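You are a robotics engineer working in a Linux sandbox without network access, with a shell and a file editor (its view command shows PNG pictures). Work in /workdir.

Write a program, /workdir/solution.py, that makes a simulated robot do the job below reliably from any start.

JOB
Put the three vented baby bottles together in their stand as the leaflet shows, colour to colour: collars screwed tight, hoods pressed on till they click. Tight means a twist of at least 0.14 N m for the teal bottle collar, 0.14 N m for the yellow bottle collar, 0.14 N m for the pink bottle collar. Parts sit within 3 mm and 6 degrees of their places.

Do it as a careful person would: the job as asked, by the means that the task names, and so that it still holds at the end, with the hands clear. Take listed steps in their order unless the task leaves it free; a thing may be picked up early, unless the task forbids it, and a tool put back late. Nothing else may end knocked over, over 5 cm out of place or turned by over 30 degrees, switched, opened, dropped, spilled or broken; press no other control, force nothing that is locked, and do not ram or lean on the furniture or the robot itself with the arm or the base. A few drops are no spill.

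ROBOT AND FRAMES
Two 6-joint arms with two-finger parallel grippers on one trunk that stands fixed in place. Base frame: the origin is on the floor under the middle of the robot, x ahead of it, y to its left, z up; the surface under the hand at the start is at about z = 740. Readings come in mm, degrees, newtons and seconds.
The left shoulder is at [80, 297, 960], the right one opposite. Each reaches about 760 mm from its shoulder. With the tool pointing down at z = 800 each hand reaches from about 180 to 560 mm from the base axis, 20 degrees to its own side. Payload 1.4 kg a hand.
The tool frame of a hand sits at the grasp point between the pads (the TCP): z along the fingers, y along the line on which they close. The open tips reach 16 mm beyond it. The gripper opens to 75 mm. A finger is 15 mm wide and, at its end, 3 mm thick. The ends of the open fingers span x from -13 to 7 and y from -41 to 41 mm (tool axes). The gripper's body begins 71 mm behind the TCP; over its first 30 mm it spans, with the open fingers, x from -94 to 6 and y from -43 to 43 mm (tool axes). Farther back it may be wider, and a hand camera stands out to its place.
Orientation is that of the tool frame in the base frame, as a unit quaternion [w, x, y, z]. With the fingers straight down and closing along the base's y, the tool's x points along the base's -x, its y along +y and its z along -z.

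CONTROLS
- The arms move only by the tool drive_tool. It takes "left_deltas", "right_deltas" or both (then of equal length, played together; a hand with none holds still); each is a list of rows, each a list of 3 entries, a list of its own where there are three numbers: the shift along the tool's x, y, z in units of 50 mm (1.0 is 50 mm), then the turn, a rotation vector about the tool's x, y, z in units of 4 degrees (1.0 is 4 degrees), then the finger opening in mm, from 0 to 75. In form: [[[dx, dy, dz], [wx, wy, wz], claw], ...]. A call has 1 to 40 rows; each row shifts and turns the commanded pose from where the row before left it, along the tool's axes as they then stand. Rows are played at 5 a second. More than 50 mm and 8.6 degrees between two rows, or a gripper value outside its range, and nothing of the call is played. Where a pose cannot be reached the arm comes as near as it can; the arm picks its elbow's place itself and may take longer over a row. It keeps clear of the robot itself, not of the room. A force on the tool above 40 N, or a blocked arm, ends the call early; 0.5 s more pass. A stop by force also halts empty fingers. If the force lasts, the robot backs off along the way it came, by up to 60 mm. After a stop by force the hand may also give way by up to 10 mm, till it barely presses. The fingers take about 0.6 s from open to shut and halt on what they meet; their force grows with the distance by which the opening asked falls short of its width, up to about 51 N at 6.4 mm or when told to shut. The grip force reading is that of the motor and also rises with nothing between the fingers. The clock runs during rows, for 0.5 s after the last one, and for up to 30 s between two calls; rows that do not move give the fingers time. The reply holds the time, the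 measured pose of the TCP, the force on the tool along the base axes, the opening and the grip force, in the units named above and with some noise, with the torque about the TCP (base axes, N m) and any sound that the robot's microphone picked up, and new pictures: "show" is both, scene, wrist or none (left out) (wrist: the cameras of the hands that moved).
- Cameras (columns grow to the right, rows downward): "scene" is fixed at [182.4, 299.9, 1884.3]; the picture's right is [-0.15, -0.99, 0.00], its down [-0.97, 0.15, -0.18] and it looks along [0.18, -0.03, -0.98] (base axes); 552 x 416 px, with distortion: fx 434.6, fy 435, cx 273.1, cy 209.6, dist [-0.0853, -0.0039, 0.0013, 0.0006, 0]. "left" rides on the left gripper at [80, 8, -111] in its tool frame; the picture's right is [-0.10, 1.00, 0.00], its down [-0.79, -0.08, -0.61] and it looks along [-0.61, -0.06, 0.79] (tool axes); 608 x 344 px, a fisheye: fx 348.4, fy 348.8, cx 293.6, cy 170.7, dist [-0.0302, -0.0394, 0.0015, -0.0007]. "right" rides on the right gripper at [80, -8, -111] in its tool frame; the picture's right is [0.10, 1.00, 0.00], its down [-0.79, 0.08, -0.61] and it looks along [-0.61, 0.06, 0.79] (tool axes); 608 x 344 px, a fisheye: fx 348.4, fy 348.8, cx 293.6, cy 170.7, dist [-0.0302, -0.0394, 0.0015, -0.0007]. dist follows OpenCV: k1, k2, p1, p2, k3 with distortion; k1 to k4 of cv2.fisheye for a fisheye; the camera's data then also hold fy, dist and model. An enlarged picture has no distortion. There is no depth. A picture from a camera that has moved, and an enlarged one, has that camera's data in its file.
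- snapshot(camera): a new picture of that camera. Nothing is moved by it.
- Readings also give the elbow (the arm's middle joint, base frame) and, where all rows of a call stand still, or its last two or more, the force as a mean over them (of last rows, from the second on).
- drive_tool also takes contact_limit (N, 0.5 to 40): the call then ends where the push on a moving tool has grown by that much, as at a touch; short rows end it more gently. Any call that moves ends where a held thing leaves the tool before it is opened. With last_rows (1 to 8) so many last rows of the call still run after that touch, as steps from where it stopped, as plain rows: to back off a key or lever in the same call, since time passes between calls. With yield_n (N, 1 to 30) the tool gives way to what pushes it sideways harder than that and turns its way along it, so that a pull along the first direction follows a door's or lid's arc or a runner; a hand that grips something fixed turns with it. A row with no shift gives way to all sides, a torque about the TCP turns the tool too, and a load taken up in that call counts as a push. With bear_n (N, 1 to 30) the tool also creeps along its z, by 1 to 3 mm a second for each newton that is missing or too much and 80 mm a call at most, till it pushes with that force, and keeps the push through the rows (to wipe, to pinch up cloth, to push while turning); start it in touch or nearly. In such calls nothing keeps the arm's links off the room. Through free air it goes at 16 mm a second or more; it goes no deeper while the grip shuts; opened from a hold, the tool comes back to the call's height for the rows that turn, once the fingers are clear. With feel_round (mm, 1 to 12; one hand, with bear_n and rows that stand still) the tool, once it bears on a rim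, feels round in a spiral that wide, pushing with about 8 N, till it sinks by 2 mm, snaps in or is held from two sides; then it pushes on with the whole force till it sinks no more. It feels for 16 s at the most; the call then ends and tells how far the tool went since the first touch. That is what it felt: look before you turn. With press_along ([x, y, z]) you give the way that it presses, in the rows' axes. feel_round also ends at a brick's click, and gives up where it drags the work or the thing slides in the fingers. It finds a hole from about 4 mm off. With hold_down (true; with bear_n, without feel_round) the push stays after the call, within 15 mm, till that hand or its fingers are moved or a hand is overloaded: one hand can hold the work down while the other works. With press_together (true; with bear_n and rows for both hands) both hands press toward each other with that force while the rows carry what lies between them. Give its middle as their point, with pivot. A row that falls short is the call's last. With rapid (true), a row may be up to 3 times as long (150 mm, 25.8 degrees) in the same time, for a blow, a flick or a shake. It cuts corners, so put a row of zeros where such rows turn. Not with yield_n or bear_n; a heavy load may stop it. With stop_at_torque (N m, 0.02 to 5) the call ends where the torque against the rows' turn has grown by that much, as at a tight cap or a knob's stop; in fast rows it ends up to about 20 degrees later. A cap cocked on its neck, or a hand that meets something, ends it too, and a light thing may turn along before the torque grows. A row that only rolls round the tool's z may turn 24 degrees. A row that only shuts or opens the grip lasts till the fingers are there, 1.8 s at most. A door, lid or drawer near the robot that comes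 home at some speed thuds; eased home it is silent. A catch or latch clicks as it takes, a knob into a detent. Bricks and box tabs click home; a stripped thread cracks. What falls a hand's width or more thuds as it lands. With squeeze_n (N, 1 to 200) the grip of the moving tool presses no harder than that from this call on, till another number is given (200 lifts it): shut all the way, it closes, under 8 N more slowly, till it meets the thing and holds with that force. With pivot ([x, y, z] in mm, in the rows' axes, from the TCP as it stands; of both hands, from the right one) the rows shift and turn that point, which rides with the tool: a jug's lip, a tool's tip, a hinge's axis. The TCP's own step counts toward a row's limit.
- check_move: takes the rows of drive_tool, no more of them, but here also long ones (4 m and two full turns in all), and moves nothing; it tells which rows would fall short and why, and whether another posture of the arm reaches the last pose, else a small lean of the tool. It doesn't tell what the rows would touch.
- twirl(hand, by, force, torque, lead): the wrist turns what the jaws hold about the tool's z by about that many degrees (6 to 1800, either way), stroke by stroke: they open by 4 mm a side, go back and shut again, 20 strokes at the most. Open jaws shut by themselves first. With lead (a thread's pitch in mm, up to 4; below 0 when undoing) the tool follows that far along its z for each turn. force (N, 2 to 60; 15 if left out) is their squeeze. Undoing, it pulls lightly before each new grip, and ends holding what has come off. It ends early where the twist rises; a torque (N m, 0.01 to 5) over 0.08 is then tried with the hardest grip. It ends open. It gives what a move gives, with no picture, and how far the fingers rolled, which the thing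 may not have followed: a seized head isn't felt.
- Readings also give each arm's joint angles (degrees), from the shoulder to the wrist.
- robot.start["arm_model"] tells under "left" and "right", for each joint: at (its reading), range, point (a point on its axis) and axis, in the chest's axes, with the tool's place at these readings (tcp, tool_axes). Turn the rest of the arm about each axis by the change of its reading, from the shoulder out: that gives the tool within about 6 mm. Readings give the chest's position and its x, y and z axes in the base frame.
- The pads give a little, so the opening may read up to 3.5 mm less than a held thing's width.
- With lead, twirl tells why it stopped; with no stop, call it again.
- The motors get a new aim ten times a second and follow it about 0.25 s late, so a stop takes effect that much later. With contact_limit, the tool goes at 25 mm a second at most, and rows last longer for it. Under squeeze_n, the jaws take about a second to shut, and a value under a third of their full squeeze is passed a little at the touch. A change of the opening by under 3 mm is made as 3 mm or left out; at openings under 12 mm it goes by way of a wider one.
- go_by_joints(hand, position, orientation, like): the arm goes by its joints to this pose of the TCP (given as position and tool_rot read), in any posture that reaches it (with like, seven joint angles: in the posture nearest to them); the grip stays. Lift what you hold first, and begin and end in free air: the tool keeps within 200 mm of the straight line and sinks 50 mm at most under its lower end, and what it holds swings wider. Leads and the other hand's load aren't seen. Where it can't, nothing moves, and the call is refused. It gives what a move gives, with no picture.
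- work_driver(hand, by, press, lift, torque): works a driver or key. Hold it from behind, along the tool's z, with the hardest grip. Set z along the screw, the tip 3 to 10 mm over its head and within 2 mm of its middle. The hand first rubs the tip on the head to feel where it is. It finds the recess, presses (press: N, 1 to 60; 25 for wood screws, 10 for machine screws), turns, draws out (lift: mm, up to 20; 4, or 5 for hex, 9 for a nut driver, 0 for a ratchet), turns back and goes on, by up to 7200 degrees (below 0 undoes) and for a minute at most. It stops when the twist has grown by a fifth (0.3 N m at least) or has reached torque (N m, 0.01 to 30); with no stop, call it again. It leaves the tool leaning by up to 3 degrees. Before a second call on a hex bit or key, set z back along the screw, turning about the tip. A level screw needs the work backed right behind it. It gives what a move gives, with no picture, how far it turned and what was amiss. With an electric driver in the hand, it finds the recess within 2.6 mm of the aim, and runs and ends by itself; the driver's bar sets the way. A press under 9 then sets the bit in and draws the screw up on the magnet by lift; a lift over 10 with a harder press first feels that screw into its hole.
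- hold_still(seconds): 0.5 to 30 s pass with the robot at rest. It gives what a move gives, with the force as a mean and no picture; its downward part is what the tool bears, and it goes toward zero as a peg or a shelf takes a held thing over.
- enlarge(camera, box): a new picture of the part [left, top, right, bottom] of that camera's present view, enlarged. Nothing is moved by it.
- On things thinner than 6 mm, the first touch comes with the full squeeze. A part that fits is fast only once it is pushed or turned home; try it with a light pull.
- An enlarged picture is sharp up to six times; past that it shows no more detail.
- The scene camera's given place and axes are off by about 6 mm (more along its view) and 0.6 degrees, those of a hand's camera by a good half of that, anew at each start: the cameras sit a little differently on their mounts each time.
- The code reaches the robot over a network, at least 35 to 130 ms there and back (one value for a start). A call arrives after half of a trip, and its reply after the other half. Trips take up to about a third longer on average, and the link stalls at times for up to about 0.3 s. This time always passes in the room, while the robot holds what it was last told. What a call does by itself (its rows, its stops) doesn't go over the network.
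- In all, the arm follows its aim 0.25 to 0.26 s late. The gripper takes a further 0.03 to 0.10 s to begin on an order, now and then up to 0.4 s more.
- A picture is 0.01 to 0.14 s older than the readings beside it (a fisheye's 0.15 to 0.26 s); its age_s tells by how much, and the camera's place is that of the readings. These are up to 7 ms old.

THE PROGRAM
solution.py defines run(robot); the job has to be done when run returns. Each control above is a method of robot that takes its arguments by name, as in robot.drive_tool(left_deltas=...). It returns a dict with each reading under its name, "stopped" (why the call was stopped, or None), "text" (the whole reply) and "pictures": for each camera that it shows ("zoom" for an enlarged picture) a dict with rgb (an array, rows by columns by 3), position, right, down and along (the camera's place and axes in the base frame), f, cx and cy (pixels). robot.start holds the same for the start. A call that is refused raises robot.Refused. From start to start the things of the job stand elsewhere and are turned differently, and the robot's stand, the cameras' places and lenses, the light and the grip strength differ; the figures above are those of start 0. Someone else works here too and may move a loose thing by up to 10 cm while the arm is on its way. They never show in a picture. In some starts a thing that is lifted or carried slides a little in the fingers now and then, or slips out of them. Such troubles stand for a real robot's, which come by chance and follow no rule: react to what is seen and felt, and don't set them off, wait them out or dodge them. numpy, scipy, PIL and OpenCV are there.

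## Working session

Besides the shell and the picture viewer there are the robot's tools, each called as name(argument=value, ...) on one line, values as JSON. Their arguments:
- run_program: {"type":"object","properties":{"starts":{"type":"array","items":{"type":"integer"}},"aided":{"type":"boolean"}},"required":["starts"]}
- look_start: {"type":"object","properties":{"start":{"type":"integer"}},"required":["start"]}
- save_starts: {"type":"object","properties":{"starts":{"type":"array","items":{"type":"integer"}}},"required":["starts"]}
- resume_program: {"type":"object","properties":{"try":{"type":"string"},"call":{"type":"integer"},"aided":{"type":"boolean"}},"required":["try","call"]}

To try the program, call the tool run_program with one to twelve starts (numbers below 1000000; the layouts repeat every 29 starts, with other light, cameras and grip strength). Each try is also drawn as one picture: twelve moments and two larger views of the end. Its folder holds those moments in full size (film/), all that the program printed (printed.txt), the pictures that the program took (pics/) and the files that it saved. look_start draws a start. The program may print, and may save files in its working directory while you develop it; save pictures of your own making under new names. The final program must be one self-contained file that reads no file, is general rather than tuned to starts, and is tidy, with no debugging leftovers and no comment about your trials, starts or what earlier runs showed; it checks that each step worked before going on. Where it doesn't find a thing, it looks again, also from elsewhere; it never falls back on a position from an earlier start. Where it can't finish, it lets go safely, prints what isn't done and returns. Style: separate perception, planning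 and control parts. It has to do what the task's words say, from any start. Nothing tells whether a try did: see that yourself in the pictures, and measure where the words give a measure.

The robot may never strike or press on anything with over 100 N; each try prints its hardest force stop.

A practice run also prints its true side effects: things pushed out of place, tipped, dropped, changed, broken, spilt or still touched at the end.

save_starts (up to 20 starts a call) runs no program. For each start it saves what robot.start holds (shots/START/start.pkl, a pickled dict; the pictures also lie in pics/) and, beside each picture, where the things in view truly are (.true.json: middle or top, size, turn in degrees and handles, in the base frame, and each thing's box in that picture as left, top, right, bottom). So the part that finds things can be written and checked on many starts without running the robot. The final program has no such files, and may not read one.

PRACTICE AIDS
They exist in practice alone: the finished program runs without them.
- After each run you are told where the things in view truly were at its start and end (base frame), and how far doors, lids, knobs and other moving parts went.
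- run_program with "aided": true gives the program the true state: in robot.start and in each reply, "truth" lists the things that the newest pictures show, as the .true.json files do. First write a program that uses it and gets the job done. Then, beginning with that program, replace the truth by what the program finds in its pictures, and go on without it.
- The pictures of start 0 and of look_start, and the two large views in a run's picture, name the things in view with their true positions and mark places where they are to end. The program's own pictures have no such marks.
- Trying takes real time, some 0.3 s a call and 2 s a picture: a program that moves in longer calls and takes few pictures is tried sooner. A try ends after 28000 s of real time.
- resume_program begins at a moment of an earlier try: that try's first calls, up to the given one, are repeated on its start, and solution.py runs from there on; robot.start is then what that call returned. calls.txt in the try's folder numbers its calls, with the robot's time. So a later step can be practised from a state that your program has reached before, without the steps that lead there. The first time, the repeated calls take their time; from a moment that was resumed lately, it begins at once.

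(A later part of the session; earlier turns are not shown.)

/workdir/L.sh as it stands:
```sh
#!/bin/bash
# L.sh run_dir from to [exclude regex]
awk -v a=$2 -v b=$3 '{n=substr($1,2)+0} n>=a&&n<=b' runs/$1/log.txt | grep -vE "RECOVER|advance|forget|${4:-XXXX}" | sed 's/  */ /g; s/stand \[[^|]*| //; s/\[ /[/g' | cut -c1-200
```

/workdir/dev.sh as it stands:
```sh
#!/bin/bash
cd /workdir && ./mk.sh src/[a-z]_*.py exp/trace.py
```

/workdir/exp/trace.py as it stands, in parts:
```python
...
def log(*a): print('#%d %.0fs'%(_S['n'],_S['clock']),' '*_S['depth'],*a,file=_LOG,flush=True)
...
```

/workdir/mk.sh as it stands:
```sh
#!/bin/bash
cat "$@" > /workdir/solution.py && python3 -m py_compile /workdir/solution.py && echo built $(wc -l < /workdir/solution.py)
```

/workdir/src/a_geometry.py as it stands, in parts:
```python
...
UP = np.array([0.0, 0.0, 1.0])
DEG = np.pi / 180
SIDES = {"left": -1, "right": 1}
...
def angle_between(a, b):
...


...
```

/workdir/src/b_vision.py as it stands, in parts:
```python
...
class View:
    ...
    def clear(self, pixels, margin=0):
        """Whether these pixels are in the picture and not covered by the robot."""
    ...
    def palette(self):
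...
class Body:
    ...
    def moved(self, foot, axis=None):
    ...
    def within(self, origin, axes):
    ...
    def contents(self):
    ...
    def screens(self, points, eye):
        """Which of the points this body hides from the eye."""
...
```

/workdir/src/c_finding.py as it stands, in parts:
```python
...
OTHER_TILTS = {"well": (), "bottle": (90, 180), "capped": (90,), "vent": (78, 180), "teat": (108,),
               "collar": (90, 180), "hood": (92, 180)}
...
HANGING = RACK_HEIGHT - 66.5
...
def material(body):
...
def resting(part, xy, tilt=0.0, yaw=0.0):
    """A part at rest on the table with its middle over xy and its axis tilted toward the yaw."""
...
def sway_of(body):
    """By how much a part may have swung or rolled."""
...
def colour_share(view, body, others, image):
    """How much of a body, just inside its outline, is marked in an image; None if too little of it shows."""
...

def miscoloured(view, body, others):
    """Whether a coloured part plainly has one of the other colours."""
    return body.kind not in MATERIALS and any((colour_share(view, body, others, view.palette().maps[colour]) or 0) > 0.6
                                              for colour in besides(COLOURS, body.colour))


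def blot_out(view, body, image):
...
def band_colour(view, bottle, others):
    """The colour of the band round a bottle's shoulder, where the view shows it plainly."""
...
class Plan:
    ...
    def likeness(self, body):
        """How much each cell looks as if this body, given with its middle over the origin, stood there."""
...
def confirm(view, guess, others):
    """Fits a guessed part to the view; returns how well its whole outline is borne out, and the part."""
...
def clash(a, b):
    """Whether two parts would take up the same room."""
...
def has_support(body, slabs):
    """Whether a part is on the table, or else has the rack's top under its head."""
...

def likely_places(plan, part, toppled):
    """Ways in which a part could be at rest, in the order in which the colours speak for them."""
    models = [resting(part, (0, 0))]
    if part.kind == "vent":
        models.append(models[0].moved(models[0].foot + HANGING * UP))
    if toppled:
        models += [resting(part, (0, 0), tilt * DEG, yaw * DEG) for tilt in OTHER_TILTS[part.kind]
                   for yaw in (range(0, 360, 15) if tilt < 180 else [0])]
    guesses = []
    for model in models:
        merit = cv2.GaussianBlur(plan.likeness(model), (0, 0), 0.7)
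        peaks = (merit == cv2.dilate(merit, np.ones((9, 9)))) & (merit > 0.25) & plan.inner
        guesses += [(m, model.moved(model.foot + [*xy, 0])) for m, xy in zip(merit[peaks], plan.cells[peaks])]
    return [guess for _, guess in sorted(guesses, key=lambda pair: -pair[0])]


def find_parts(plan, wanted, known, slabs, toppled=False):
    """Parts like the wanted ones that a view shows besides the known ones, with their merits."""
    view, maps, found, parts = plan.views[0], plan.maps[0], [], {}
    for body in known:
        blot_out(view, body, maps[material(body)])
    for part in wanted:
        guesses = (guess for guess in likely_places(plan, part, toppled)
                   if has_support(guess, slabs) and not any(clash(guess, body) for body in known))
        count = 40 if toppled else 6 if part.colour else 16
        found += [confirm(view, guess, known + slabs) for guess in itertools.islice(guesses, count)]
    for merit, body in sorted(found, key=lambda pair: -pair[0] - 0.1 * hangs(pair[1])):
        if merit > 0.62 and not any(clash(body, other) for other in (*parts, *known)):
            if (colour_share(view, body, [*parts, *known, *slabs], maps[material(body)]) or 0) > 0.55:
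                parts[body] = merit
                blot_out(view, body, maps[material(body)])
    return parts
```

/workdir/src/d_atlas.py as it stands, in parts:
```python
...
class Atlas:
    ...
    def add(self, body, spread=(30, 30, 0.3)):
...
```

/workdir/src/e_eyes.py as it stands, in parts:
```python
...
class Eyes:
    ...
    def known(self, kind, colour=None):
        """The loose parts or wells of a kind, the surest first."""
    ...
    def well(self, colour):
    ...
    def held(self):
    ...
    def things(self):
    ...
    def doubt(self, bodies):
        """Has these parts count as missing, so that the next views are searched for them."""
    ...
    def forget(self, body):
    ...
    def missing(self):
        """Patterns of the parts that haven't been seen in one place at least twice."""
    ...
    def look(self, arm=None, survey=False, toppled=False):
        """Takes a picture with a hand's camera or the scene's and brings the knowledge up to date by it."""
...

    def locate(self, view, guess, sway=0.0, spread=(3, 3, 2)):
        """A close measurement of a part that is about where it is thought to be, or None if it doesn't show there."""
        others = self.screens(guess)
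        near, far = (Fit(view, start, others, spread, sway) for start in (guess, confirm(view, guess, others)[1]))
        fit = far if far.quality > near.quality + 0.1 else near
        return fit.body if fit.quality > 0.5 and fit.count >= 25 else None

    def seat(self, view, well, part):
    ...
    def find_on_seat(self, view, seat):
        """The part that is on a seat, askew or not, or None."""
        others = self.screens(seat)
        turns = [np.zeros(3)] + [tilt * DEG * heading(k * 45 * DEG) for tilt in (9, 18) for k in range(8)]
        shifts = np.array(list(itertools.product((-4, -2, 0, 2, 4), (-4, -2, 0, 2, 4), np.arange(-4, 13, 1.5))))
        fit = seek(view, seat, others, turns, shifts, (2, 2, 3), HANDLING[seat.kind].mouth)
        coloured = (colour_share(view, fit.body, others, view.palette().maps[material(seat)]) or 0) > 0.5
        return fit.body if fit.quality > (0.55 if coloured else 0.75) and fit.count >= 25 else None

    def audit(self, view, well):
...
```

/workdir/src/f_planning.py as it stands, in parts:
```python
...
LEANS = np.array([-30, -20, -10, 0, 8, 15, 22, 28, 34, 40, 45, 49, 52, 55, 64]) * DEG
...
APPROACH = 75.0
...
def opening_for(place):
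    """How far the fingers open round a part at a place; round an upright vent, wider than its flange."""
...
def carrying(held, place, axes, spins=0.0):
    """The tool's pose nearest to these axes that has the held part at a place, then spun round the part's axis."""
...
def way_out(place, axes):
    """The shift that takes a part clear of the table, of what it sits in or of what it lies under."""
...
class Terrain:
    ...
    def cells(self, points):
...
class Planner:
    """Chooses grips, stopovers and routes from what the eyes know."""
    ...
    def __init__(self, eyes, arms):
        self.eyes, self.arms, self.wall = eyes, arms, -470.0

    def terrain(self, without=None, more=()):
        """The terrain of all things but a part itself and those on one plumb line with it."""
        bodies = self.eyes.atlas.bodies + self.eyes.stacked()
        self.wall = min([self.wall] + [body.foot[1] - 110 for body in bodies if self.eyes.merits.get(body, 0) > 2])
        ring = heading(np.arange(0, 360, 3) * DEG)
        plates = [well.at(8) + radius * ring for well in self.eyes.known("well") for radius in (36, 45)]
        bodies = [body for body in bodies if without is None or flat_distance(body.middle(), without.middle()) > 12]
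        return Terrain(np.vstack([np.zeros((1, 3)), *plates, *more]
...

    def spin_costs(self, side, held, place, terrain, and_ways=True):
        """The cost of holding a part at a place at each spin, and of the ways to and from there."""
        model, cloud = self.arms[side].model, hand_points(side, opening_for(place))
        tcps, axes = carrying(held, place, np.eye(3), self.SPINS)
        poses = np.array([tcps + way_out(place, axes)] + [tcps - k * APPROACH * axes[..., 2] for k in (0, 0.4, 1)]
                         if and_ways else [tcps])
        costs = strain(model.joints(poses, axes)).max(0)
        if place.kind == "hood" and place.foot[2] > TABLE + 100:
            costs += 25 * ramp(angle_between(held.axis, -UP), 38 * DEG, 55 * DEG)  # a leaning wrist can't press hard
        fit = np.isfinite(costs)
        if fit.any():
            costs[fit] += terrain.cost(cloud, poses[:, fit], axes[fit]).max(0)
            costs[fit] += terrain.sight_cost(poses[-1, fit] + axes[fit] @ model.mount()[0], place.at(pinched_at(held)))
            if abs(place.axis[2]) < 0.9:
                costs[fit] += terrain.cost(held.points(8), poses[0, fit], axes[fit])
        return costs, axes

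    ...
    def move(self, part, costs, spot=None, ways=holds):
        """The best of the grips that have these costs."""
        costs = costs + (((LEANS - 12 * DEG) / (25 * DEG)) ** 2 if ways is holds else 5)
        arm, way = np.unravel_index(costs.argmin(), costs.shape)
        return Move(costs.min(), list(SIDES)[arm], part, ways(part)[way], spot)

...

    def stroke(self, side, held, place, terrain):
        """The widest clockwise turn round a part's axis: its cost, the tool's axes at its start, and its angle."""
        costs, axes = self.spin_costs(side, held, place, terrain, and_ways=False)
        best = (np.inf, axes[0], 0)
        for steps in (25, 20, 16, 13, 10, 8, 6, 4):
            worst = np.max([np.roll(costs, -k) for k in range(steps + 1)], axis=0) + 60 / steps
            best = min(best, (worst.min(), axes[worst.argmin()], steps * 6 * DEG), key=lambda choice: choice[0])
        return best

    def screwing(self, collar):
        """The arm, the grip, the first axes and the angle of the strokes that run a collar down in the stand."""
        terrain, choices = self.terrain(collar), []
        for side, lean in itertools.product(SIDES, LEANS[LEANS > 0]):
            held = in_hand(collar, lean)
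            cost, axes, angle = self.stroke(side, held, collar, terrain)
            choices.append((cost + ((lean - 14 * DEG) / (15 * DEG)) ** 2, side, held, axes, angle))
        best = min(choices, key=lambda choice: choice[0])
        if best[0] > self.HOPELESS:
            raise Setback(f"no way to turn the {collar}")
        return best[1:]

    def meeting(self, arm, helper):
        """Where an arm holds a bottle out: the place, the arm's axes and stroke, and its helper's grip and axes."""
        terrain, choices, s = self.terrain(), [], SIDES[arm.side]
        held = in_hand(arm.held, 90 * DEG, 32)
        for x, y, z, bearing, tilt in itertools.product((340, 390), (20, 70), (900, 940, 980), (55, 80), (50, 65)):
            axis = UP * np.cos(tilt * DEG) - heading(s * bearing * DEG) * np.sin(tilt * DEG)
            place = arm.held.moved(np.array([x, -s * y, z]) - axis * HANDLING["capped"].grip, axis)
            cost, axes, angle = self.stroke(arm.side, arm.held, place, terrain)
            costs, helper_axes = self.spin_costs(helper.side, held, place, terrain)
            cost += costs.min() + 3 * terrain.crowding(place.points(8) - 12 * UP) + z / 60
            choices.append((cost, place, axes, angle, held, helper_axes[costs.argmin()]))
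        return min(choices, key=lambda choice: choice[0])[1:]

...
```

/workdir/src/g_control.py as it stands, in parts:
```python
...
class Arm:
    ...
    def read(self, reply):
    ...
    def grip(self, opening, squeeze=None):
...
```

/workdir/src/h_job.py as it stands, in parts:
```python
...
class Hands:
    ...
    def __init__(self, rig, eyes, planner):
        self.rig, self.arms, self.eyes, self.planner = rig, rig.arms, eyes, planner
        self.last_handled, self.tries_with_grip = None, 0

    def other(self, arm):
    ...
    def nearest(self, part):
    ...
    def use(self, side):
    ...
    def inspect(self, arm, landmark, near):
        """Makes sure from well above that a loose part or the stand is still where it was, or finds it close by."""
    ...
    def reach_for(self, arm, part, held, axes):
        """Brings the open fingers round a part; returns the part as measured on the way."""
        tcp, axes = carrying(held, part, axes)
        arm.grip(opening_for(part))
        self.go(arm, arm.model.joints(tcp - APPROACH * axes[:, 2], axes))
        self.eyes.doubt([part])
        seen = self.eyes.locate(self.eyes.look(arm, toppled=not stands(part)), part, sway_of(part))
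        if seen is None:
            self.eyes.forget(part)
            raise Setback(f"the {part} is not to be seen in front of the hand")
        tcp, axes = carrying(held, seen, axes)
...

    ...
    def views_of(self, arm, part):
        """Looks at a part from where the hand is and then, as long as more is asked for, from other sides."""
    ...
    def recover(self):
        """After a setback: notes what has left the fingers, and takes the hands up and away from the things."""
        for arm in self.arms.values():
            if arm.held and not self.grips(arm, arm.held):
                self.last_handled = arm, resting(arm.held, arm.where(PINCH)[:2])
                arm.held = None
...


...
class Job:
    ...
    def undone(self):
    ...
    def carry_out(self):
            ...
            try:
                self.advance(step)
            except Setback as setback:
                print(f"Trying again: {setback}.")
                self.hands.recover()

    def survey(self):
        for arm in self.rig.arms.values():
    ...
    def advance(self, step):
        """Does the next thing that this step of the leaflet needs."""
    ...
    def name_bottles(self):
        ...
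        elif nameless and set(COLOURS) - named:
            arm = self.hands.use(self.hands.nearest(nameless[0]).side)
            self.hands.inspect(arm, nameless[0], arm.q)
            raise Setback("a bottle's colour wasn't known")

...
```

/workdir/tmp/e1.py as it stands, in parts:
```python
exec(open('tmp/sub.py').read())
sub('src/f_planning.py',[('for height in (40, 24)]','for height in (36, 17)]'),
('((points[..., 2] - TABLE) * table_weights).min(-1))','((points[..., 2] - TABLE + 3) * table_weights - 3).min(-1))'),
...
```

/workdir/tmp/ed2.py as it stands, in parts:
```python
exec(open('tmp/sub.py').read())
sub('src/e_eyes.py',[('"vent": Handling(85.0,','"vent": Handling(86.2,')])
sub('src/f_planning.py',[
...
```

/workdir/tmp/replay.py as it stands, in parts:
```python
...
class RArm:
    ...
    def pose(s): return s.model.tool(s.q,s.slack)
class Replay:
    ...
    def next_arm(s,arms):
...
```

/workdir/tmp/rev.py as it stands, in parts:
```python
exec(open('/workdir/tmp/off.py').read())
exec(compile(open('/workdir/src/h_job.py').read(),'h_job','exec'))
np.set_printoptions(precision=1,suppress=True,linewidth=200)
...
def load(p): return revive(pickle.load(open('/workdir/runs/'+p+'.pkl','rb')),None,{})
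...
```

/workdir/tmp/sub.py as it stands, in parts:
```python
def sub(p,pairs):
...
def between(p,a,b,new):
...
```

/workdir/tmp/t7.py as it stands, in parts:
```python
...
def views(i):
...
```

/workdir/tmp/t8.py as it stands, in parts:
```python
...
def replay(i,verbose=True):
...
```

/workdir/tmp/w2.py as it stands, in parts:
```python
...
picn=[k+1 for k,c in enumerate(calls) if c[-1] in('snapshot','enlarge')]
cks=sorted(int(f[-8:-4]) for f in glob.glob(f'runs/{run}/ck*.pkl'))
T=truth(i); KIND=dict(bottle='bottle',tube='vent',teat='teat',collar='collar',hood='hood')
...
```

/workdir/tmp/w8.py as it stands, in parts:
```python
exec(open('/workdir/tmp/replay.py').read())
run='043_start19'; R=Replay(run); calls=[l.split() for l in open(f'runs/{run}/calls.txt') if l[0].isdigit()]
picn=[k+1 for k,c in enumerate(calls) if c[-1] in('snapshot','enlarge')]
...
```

```bash
cd /workdir && rm -rf src_043 && cp -r src src_043 && cat > tmp/ed1.py <<'EOF'
exec(open('/workdir/tmp/sub.py').read())
between('src/c_finding.py','def likely_places','    for merit, body in sorted(found',
'''def likely_places(plan, part, toppled):
    """Places where a part could be at rest, upright or else toppled, the likeliest by colour first."""
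    if toppled:
        models = [resting(part, (0, 0), tilt * DEG, yaw * DEG) for tilt in OTHER_TILTS[part.kind]
                  for yaw in (range(0, 360, 15) if tilt < 180 else [0])]
    else:
        models = [resting(part, (0, 0))]
        if part.kind == "vent":
            models.append(models[0].moved(models[0].foot + HANGING * UP))
    guesses = []
    for model in models:
        merit = cv2.GaussianBlur(plan.likeness(model), (0, 0), 0.7)
        peaks = (merit == cv2.dilate(merit, np.ones((9, 9)))) & (merit > 0.25) & plan.inner
        guesses += [(m, model.moved(model.foot + [*xy, 0])) for m, xy in zip(merit[peaks], plan.cells[peaks])]
    return [guess for _, guess in sorted(guesses, key=lambda pair: -pair[0])]


def find_parts(plan, wanted, known, slabs, toppled_too=False):
    """Parts like the wanted ones that a view shows besides the known ones, with their merits."""
    view, maps, found, parts = plan.views[0], plan.maps[0], [], {}
    for body in known:
        blot_out(view, body, maps[material(body)])
    for part, toppled in itertools.product(wanted, {False, toppled_too}):
        guesses = (guess for guess in likely_places(plan, part, toppled)
                   if has_support(guess, slabs) and not any(clash(guess, body) for body in known))
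        count = 36 if toppled else 6 if part.colour else 16
        fits = [confirm(view, guess, known + slabs) for guess in itertools.islice(guesses, count)]
        needs_band = toppled and material(part) == "white"
        found += [(merit, body) for merit, body in fits if not needs_band or band_colour(view, body, known + slabs)]
''')
sub('src/e_eyes.py',[
('''    def locate(self, view, guess, sway=0.0, spread=(3, 3, 2)):
        """A close measurement of a part that is about where it is thought to be, or None if it doesn't show there."""
''','''    def locate(self, view, guess, sway=0.0, spread=(3, 3, 2), faint=False):
        """A close measurement of a part that is about where it is thought to be, or None if it doesn't show there.

        With faint, a weak outline will do where it has the right colour within.
        """
'''),
('''        return fit.body if fit.quality > 0.5 and fit.count >= 25 else None
''','''        needed = 0.3 if faint and has_its_colour(view, fit.body, others) else 0.5
        return fit.body if fit.quality > needed and fit.count >= 25 else None
'''),
('''        coloured = (colour_share(view, fit.body, others, view.palette().maps[material(seat)]) or 0) > 0.5
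        return fit.body if fit.quality > (0.55 if coloured else 0.75) and fit.count >= 25 else None
''','''        needed = 0.55 if has_its_colour(view, fit.body, others) else 0.75
        return fit.body if fit.quality > needed and fit.count >= 25 else None
''')])
sub('src/c_finding.py',[('''def miscoloured(''','''def has_its_colour(view, body, others):
    return (colour_share(view, body, others, view.palette().maps[material(body)]) or 0) > 0.5


def miscoloured(''')])
sub('src/f_planning.py',[
('''        self.eyes, self.arms, self.wall = eyes, arms, -470.0
''','''        self.eyes, self.arms, self.wall = eyes, arms, -470.0
        self.failed_grips = []

    def reluctance(self, side, held):
        """A cost for a grip like those that have failed more than once since the job last got on."""
        failures = sum(side == failed_side and held.kind == failed.kind and angle_between(held.axis, failed.axis) < 0.17
                       for failed_side, failed in self.failed_grips)
        return 8 * max(failures - 1, 0)
'''),
('''        costs = costs + (((LEANS - 12 * DEG) / (25 * DEG)) ** 2 if ways is holds else 5)
''','''        costs = costs + (((LEANS - 12 * DEG) / (25 * DEG)) ** 2 if ways is holds else 5)
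        costs += [[self.reluctance(side, held) for held in ways(part)] for side in SIDES]
'''),
('''    def stroke(self, side, held, place, terrain):
        """The widest clockwise turn round a part's axis: its cost, the tool's axes at its start, and its angle."""
        costs, axes = self.spin_costs(side, held, place, terrain, and_ways=False)
        best = (np.inf, axes[0], 0)
        for steps in (25, 20, 16, 13, 10, 8, 6, 4):
            worst = np.max([np.roll(costs, -k) for k in range(steps + 1)], axis=0) + 60 / steps
''','''    def stroke(self, side, held, place, terrain, approach):
        """The widest clockwise turn round a part's axis: its cost, the tool's axes at its start, and its angle."""
        costs, axes = self.spin_costs(side, held, place, terrain, approach=False, lift=False)
        ends = 0.3 * self.spin_costs(side, held, place, terrain, lift=False)[0] if approach else costs
        best = (np.inf, axes[0], 0)
        for steps in (25, 20, 16, 13, 10, 8, 6, 4):
            all_along = [np.roll(costs, -k) for k in range(steps + 1)]
            worst = np.max(all_along + [ends, np.minimum(np.roll(ends, -steps), 20)], axis=0) + 60 / steps
'''),
('''            cost, axes, angle = self.stroke(side, held, collar, terrain)
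            choices.append((cost + ((lean - 14 * DEG) / (15 * DEG)) ** 2, side, held, axes, angle))
''','''            cost, axes, angle = self.stroke(side, held, collar, terrain, approach=True)
            cost += ((lean - 14 * DEG) / (15 * DEG)) ** 2 + self.reluctance(side, held)
            choices.append((cost, side, held, axes, angle))
'''),
('self.stroke(arm.side, arm.held, place, terrain)','self.stroke(arm.side, arm.held, place, terrain, approach=False)'),
('''    def spin_costs(self, side, held, place, terrain, and_ways=True):
        """The cost of holding a part at a place at each spin, and of the ways to and from there."""
''','''    def spin_costs(self, side, held, place, terrain, approach=True, lift=True):
        """The cost of holding a part at a place at each spin, with the empty hand's approach and the lift out."""
'''),
('''        poses = np.array([tcps + way_out(place, axes)] + [tcps - k * APPROACH * axes[..., 2] for k in (0, 0.4, 1)]
                         if and_ways else [tcps])
''','''        poses = np.array([tcps + way_out(place, axes)] * lift
                         + [tcps - k * APPROACH * axes[..., 2] for k in ((0, 0.4, 1) if approach else (0,))])
''')])
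sub('src/h_job.py',[
('''        self.last_handled, self.tries_with_grip = None, 0
''','''        self.last_handled, self.last_grip, self.tries_with_grip = None, None, 0
'''),
('''        tcp, axes = carrying(held, part, axes)
        arm.grip(opening_for(part))
''','''        self.last_grip = arm.side, held
        tcp, axes = carrying(held, part, axes)
        arm.grip(opening_for(part))
'''),
('part, sway_of(part))\n','part, sway_of(part), faint=True)\n'),
('''        """After a setback: notes what has left the fingers, and takes the hands up and away from the things."""
''','''        """After a setback: notes what has left the fingers, and takes the hands up and away from the things."""
        self.planner.failed_grips += filter(None, [self.last_grip])
        self.last_grip = None
'''),
('''            try:
                self.advance(step)
            except Setback as setback:
                print(f"Trying again: {setback}.")
                self.hands.recover()
''','''            to_do = self.undone()
            try:
                self.advance(step)
            except Setback as setback:
                print(f"Trying again: {setback}.")
                self.hands.recover()
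            if len(self.undone()) < len(to_do):
                self.planner.failed_grips.clear()
'''),
('''            arm = self.hands.use(self.hands.nearest(nameless[0]).side)
            self.hands.inspect(arm, nameless[0], arm.q)
''','''            bottle = nameless[0]
            arm = self.hands.use(self.hands.nearest(bottle).side)
            if not any(bottle.colour for _ in self.hands.views_of(arm, bottle)):
                self.eyes.forget(bottle)
''')])
EOF
python3 tmp/ed1.py && ./dev.sh && awk 'length>120' src/*.py; ls runs | tr '\n' ' '; cat tmp/off.py tmp/replay.py
```

```text
built 2386
002_start1 003_start0 004_start0 005_start0 006_start0 007_start0 007_start3 008_start0 009_start0 010_start0 011_start0 012_start0 013_start0 014_start0 015_start0 016_start0 017_start0 018_start0 019_start0 020_start0 021_start0 021_start6 022_start0 022_start6 023_start0 023_start10 024_start11 024_start14 024_start17 024_start2 024_start3 024_start5 024_start6 024_start8 025_start0 025_start6 026_start0 026_start6 027_start0 027_start12 027_start3 027_start6 028_start0 028_start12 029_start0 029_start12 030_start0 030_start12 031_start12 032_start0 032_start12 033_start1 033_start2 033_start3 033_start4 034_start4 035_start4 036_start1 037_start1 037_start2 037_start3 038_start1 038_start2 038_start3 038_start4 039_start10 039_start11 039_start14 039_start16 039_start18 039_start4 039_start5 039_start6 040_start10 040_start11 040_start12 040_start5 040_start6 040_start7 040_start8 040_start9 041_start6 042_start6 043_start0 043_start10 043_start13 043_start15 043_start17 043_start19 043_start6 import sys,glob,pickle,time; sys.path.insert(0,'/workdir')
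from mont import montage
for f in sorted(glob.glob('/workdir/src/[a-g]_*.py')):
    if 'd_control' not in f: exec(compile(open(f).read(),f,'exec'))
exec(open('/workdir/exp/dev.py').read())
SURV={int(f.split('start')[1].split('/')[0]):f for f in sorted(glob.glob('/workdir/runs/02[34]_start*/survey.pkl'))}
def survey(i): return pickle.load(open(SURV[i],'rb'))
def draw(view,bodies,scale=1.0):
    overlay(view,bodies,'/workdir/tmp/_o.png',scale); return cv2.imread('/workdir/tmp/_o.png')
def tbodies(D):
    T=list(D['truth'].values()); B=truth_bodies([t for t in T if t['tilt']<3]); return B
exec(open('/workdir/tmp/rev.py').read())
import json,re
from PIL import Image
def pic(f):
    d=json.load(open(f[:-4]+'.json')); d['rgb']=np.array(Image.open(f).convert('RGB')); return d
def quat(q): return Rotation.from_quat([*q[1:],q[0]]).as_matrix()
class RArm:
    held=None; gap=75.
    def __init__(s,side,model): s.side,s.model,s.q,s.slack=side,model,PARKED[side],np.zeros(6)
    def pose(s): return s.model.tool(s.q,s.slack)
class Replay:
    def __init__(s,run):
        s.i=int(run.split('start')[1]); s.start=pickle.load(open(f'/workdir/shots/{s.i%29}/start.pkl','rb'))
        s.files=[f for f in sorted(glob.glob(f'/workdir/runs/{run}/pics/*.png'),key=lambda f:int(f.split('/')[-1].split('_')[0])) if '/000_' not in f]; s.k=0
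        s.mount={}
        for side in SIDES:
            p=s.start['pictures'][side]; R=quat(s.start[side+'_tool_rot']); v=View(p)
            s.mount[side]=((v.eye-s.start[side+'_position'])@R,R.T@v.axes)
    def enlarge(s,**k): s.k+=1; return dict(pictures=dict(zoom=pic(s.files[s.k-1])))
    def snapshot(s,camera): s.k+=1; return dict(pictures={camera:pic(s.files[s.k-1])})
    def next_arm(s,arms):
        f=s.files[s.k]; side=f.split('_')[-1][:-4]
        if side=='zoom': return None
        v=View(pic(f)); R=v.axes@s.mount[side][1].T; arms[side].q=inverse(side,v.eye-R@s.mount[side][0],R); return arms[side]
def truth(i):
    T={}
    for c in ('scene','left','right'):
        for t in json.load(open(f'/workdir/shots/{i}/pics/000_{c}.true.json'))['things']: T[(t['name'],tuple(t['centre']))]=t
    return list(T.values())
def resurvey(run,n=9,hook=None):
    R=Replay(run); at=Atlas(); arms={s:RArm(s,at.models[s]) for s in SIDES}; E=Eyes(R,arms,at)
    views=[E.look(survey=True)]; E.slabs=sum(find_fixtures(views),[])
    if hook: hook(E,views[-1])
    for k in range(n):
        views.append(E.look(R.next_arm(arms),survey=True))
        if hook: hook(E,views[-1])
    return E,views,R
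```

```bash
cd /workdir && cat > tmp/w9.py <<'EOF'
exec(open('/workdir/tmp/replay.py').read())
Planner.failed_grips=[]
for run in sorted(glob.glob('runs/04[0-3]_start*')):
    run=run[5:]; seen=set()
    for l in open(f'runs/{run}/log.txt'):
        if 'RUN_DOWN' in l and l.split('RUN_DOWN')[1].split()[0] not in seen:
            colour=l.split('RUN_DOWN')[1].split()[0]; seen.add(colour)
            n=int(l.split()[0][1:])
            try: J=load(f'{run}/ck{n:04d}')
            except Exception as e: print(run,n,'noload'); continue
            P=J.planner; c=J.eyes.well(colour).contents()[-1]; out=[]
            st=Planner.stroke
            for app in (False,True):
                Planner.stroke=lambda s,a,b,c,d,approach:st(s,a,b,c,d,app)
                side,held,axes,stroke=P.screwing(c); out.append('%s lean %.0f stroke %.0f az %.0f'%(side,np.arccos(-held.axis[2])/DEG,stroke/DEG,np.arctan2(-axes[1,0],-axes[0,0])/DEG))
            Planner.stroke=st
            print(run,colour,out[0],'' if out[0]==out[1] else '  -> '+out[1])
EOF
python3 tmp/w9.py
```

```text
040_start10 pink left lean 22 stroke 120 az 24   -> left lean 22 stroke 96 az 18
040_start10 teal left lean 15 stroke 150 az 72   -> left lean 15 stroke 150 az 66
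040_start10 yellow left lean 15 stroke 150 az 54   -> left lean 22 stroke 150 az 48
040_start11 pink right lean 45 stroke 60 az 60 
040_start11 yellow left lean 34 stroke 78 az 24 
040_start11 teal left lean 28 stroke 96 az 30 
040_start12 teal left lean 8 stroke 150 az 48   -> left lean 15 stroke 150 az 42
040_start12 yellow left lean 15 stroke 150 az 42 
040_start12 pink left lean 15 stroke 150 az 30 
040_start5 yellow left lean 15 stroke 150 az 60 
040_start5 teal left lean 15 stroke 150 az 54   -> left lean 15 stroke 150 az 48
040_start5 pink left lean 15 stroke 150 az 66 
040_start7 teal left lean 15 stroke 150 az 48 
040_start7 yellow left lean 15 stroke 150 az 78 
040_start7 pink left lean 15 stroke 150 az 84 
040_start8 teal left lean 15 stroke 150 az 60 
040_start8 yellow left lean 15 stroke 150 az 48 
040_start8 pink left lean 15 stroke 150 az 42 
040_start9 pink left lean 28 stroke 48 az -6 
040_start9 yellow left lean 15 stroke 120 az 36 
040_start9 teal left lean 15 stroke 150 az 60 
043_start0 pink left lean 15 stroke 150 az 78 
043_start0 yellow left lean 15 stroke 150 az 78 
043_start0 teal left lean 15 stroke 150 az 66 
043_start10 teal left lean 8 stroke 150 az 60 
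043_start10 pink left lean 22 stroke 120 az 24   -> left lean 22 stroke 96 az 18
043_start10 yellow left lean 15 stroke 150 az 54   -> left lean 22 stroke 150 az 48
043_start13 teal left lean 8 stroke 150 az 72 
043_start13 yellow left lean 15 stroke 150 az 66 
043_start13 pink left lean 15 stroke 150 az 42 
043_start15 pink left lean 15 stroke 150 az 60   -> left lean 15 stroke 96 az 36
043_start17 yellow left lean 15 stroke 150 az 72 
043_start17 pink left lean 15 stroke 150 az 66 
043_start17 teal left lean 15 stroke 120 az 60 
043_start6 teal left lean 8 stroke 150 az 48 
043_start6 yellow left lean 8 stroke 150 az 42 
043_start6 pink left lean 15 stroke 150 az 30 
```

```bash
cd /workdir && cat > tmp/w10.py <<'EOF'
exec(open('/workdir/tmp/replay.py').read())
run='043_start19'; R=Replay(run); calls=[l.split() for l in open(f'runs/{run}/calls.txt') if l[0].isdigit()]
picn=[k+1 for k,c in enumerate(calls) if c[-1] in('snapshot','enlarge')]
J=load(run+'/ck0097'); E=J.eyes; E.robot=R; A=J.rig.arms
R.k=picn.index(99)
while R.k<len(picn) and picn[R.k]<132:
    n=picn[R.k]; arm=R.next_arm(A); t=time.time()
    E.look(arm,toppled=True)
    print(n,arm and arm.side,[(b,b.foot,round(E.merits[b],2)) for b in E.known('bottle')],E.missing(),'%.1fs'%(time.time()-t))
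# faint locates
for run,ck,n,kind in (('043_start19','ck0089',94,'bottle'),):
    R=Replay(run); J=load(run+'/'+ck); E=J.eyes; E.robot=R; A=J.rig.arms
    R.k=picn.index(n)-1
    for _ in range(2):
        arm=R.next_arm(A); arm.gap=75 if _==0 else 70; b=E.known('bottle')[0]; E.doubt([b]) if _ else 0
        v=E.look(arm); s=E.locate(v,b,0,faint=True); print(b,b.foot,s and s.foot,b in E.merits)
EOF
python3 tmp/w10.py; grep -n "FAILED" runs/043_start15/log.txt | head
```

```text
99 left [] [bottle] 4.5s
101 left [] [bottle] 4.1s
103 left [(teal bottle, array([703.6, 356.8, 740.5]), 0.82)] [bottle] 4.3s
105 None [(teal bottle, array([703.5, 357.2, 740.5]), 1.82)] [] 0.7s
112 left [(teal bottle, array([703.7, 357.2, 740.5]), 2.82)] [] 0.2s
114 left [(teal bottle, array([703.7, 357.3, 740.5]), 3.82)] [] 0.3s
116 left [(teal bottle, array([703.5, 357.3, 740.5]), 4.82)] [] 0.3s
118 left [(teal bottle, array([703.5, 357.3, 740.5]), 5.82)] [] 0.3s
120 left [(teal bottle, array([703.5, 357.4, 740.5]), 6.82)] [] 0.3s
122 left [(teal bottle, array([703.4, 357.4, 740.5]), 7.82)] [] 0.2s
125 right [(teal bottle, array([703.6, 357.4, 740.5]), 7.82)] [] 0.3s
127 right [(teal bottle, array([703.7, 357.4, 740.5]), 7.82)] [] 0.3s
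129 right [(teal bottle, array([703.7, 357.4, 740.5]), 7.82)] [] 0.2s
131 right [(teal bottle, array([703.7, 357.3, 740.5]), 7.82)] [] 0.2s
teal bottle [703.8 357.7 739.9] [703.9 358.4 739.9] True
teal bottle [703.8 357.7 739.9] [703.1 357.9 738.9] True
120:#215 423s   locate teat q0.48 n118 d [-0.9  0.6  1.6] FAILED
126:#220 430s   onseat teat q0.46 n66 d [ 0.1  0.1 -2.3] ax [ 0.9 -0.1] FAILED
127:#220 430s   onseat teat q0.40 n73 d [-1.2  0.5 -1.5] ax [-0.6 -1.4] FAILED
130:#222 437s   onseat teat q0.59 n44 d [ 0.2  0.4 -1.8] ax [-0.6  0.6] FAILED
131:#222 437s   locate teal bottle q0.73 n36 d [ 1.2 -0.7  0.1] FAILED
132:#222 437s   onseat teat q0.30 n67 d [-3.7  2.2 -2.2] ax [12.8 12. ] FAILED
133:#224 444s   onseat teat q0.00 n0 d [0. 0. 0.] ax [0. 0.] FAILED
134:#224 444s   onseat teat q0.00 n0 d [0. 0. 0.] ax [0. 0.] FAILED
135:#231 451s   onseat teat q0.73 n45 d [-2.  -2.5  4.2] ax [-0.1 -3.1] FAILED
136:#231 451s   onseat teat q0.73 n42 d [-1.2 -0.4 -2.4] ax [ 1.7 -1.1] FAILED
```

```bash
cd /workdir && ./L.sh 043_start15 205 275 "onseat|sight|held q" | head -40; cat > tmp/w11.py <<'EOF'
exec(open('/workdir/tmp/replay.py').read())
run='043_start15'; R=Replay(run); calls=[l.split() for l in open(f'runs/{run}/calls.txt') if l[0].isdigit()]
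picn=[k+1 for k,c in enumerate(calls) if c[-1] in('snapshot','enlarge')]
cks=sorted(int(f[-8:-4]) for f in glob.glob(f'runs/{run}/ck*.pkl'))
for l in open(f'runs/{run}/log.txt'):
  if 'locate teat' in l and 'FAILED' in l:
    n=int(l.split()[0][1:]); ck=max(c for c in cks if c<n)
    J=load(run+'/ck%04d'%ck); E=J.eyes; E.robot=R; A=J.rig.arms
    for m in [p for p in picn if ck<p<=n]:
        R.k=picn.index(m); arm=R.next_arm(A); arm.gap=48.4 if m==n else 75
        v=E.look(arm)
    b=min(E.known('teat'),key=lambda b:np.linalg.norm(b.foot-arm.pose()[0])); s=E.locate(v,b,0,faint=True)
    print(n,b.foot,s and s.foot,colour_share(v,b,E.screens(b),v.palette().maps['yellow']))
EOF
python3 tmp/w11.py
```

```text
#205 403s lowered True F [-3.4 0.1 -0.7]
#208 408s locate pink bottle q0.64 n59 d [0.7 0.4 0.1] 
#208 408s truth: bottle [521 173 802] t0 z748.0 | tube [520 173 827] t0 z784.0 | teat [520 173 878] t0 z858.0
#208 408s PICK Move(2 left teat@[224.6 63.6 740. ] lean-10 )
#210 413s DOUBT teat@[224.7 63.6 740. ]
#215 423s locate teat q0.48 n118 d [-0.9 0.6 1.6] FAILED
#215 423s FORGOT teat@[224.8 63.5 740. ] in reach_for merit 0.5
#215 423s >>> Trying again: the teat is not to be seen in front of the hand.
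#218 428s SEARCH [teat]
#222 437s note teat@[224.9 63.3 740. ] (0.8331888914108276,)
#222 437s locate yellow bottle q0.77 n38 d [2.2 -1.6 0.4] 
#222 437s locate teal bottle q0.73 n36 d [1.2 -0.7 0.1] FAILED
#235 463s locate teal bottle q0.60 n56 d [0. 0.5 0.4] 
#246 491s searched; missing []
#246 491s PICK Move(2 left teat@[224.6 63.7 740. ] lean-10 )
#249 501s DOUBT teat@[224.6 63.7 740. ]
#254 512s locate teat q0.50 n118 d [-0.6 1.2 2.1] FAILED
#254 512s FORGOT teat@[224.6 63.6 740.1] in reach_for merit 0.5
#254 512s >>> Trying again: the teat is not to be seen in front of the hand.
#257 517s SEARCH [teat]
#261 527s note teat@[225.2 63.7 740. ] (0.8292928338050842,)
#261 527s locate teal bottle q0.66 n27 d [0.6 0. 0.2] FAILED
#272 547s locate yellow bottle q0.61 n28 d [4.9 -1.6 -0. ] 
#274 552s locate teal bottle q0.49 n41 d [-0.1 0.8 0.2] FAILED
215 [224.8  63.4 740. ] [224.2  64.2 741.3] 0.8769639134407043Traceback (most recent call last):
  File "/workdir/tmp/w11.py", line 10, in <module>
    R.k=picn.index(m); arm=R.next_arm(A); arm.gap=48.4 if m==n else 75
                                          ^^^^^^^
AttributeError: 'NoneType' object has no attribute 'gap' and no __dict__ for setting new attributes
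```

```bash
cd /workdir && cat exp/options.py && ./dev.sh
```

```text
built 2386
```

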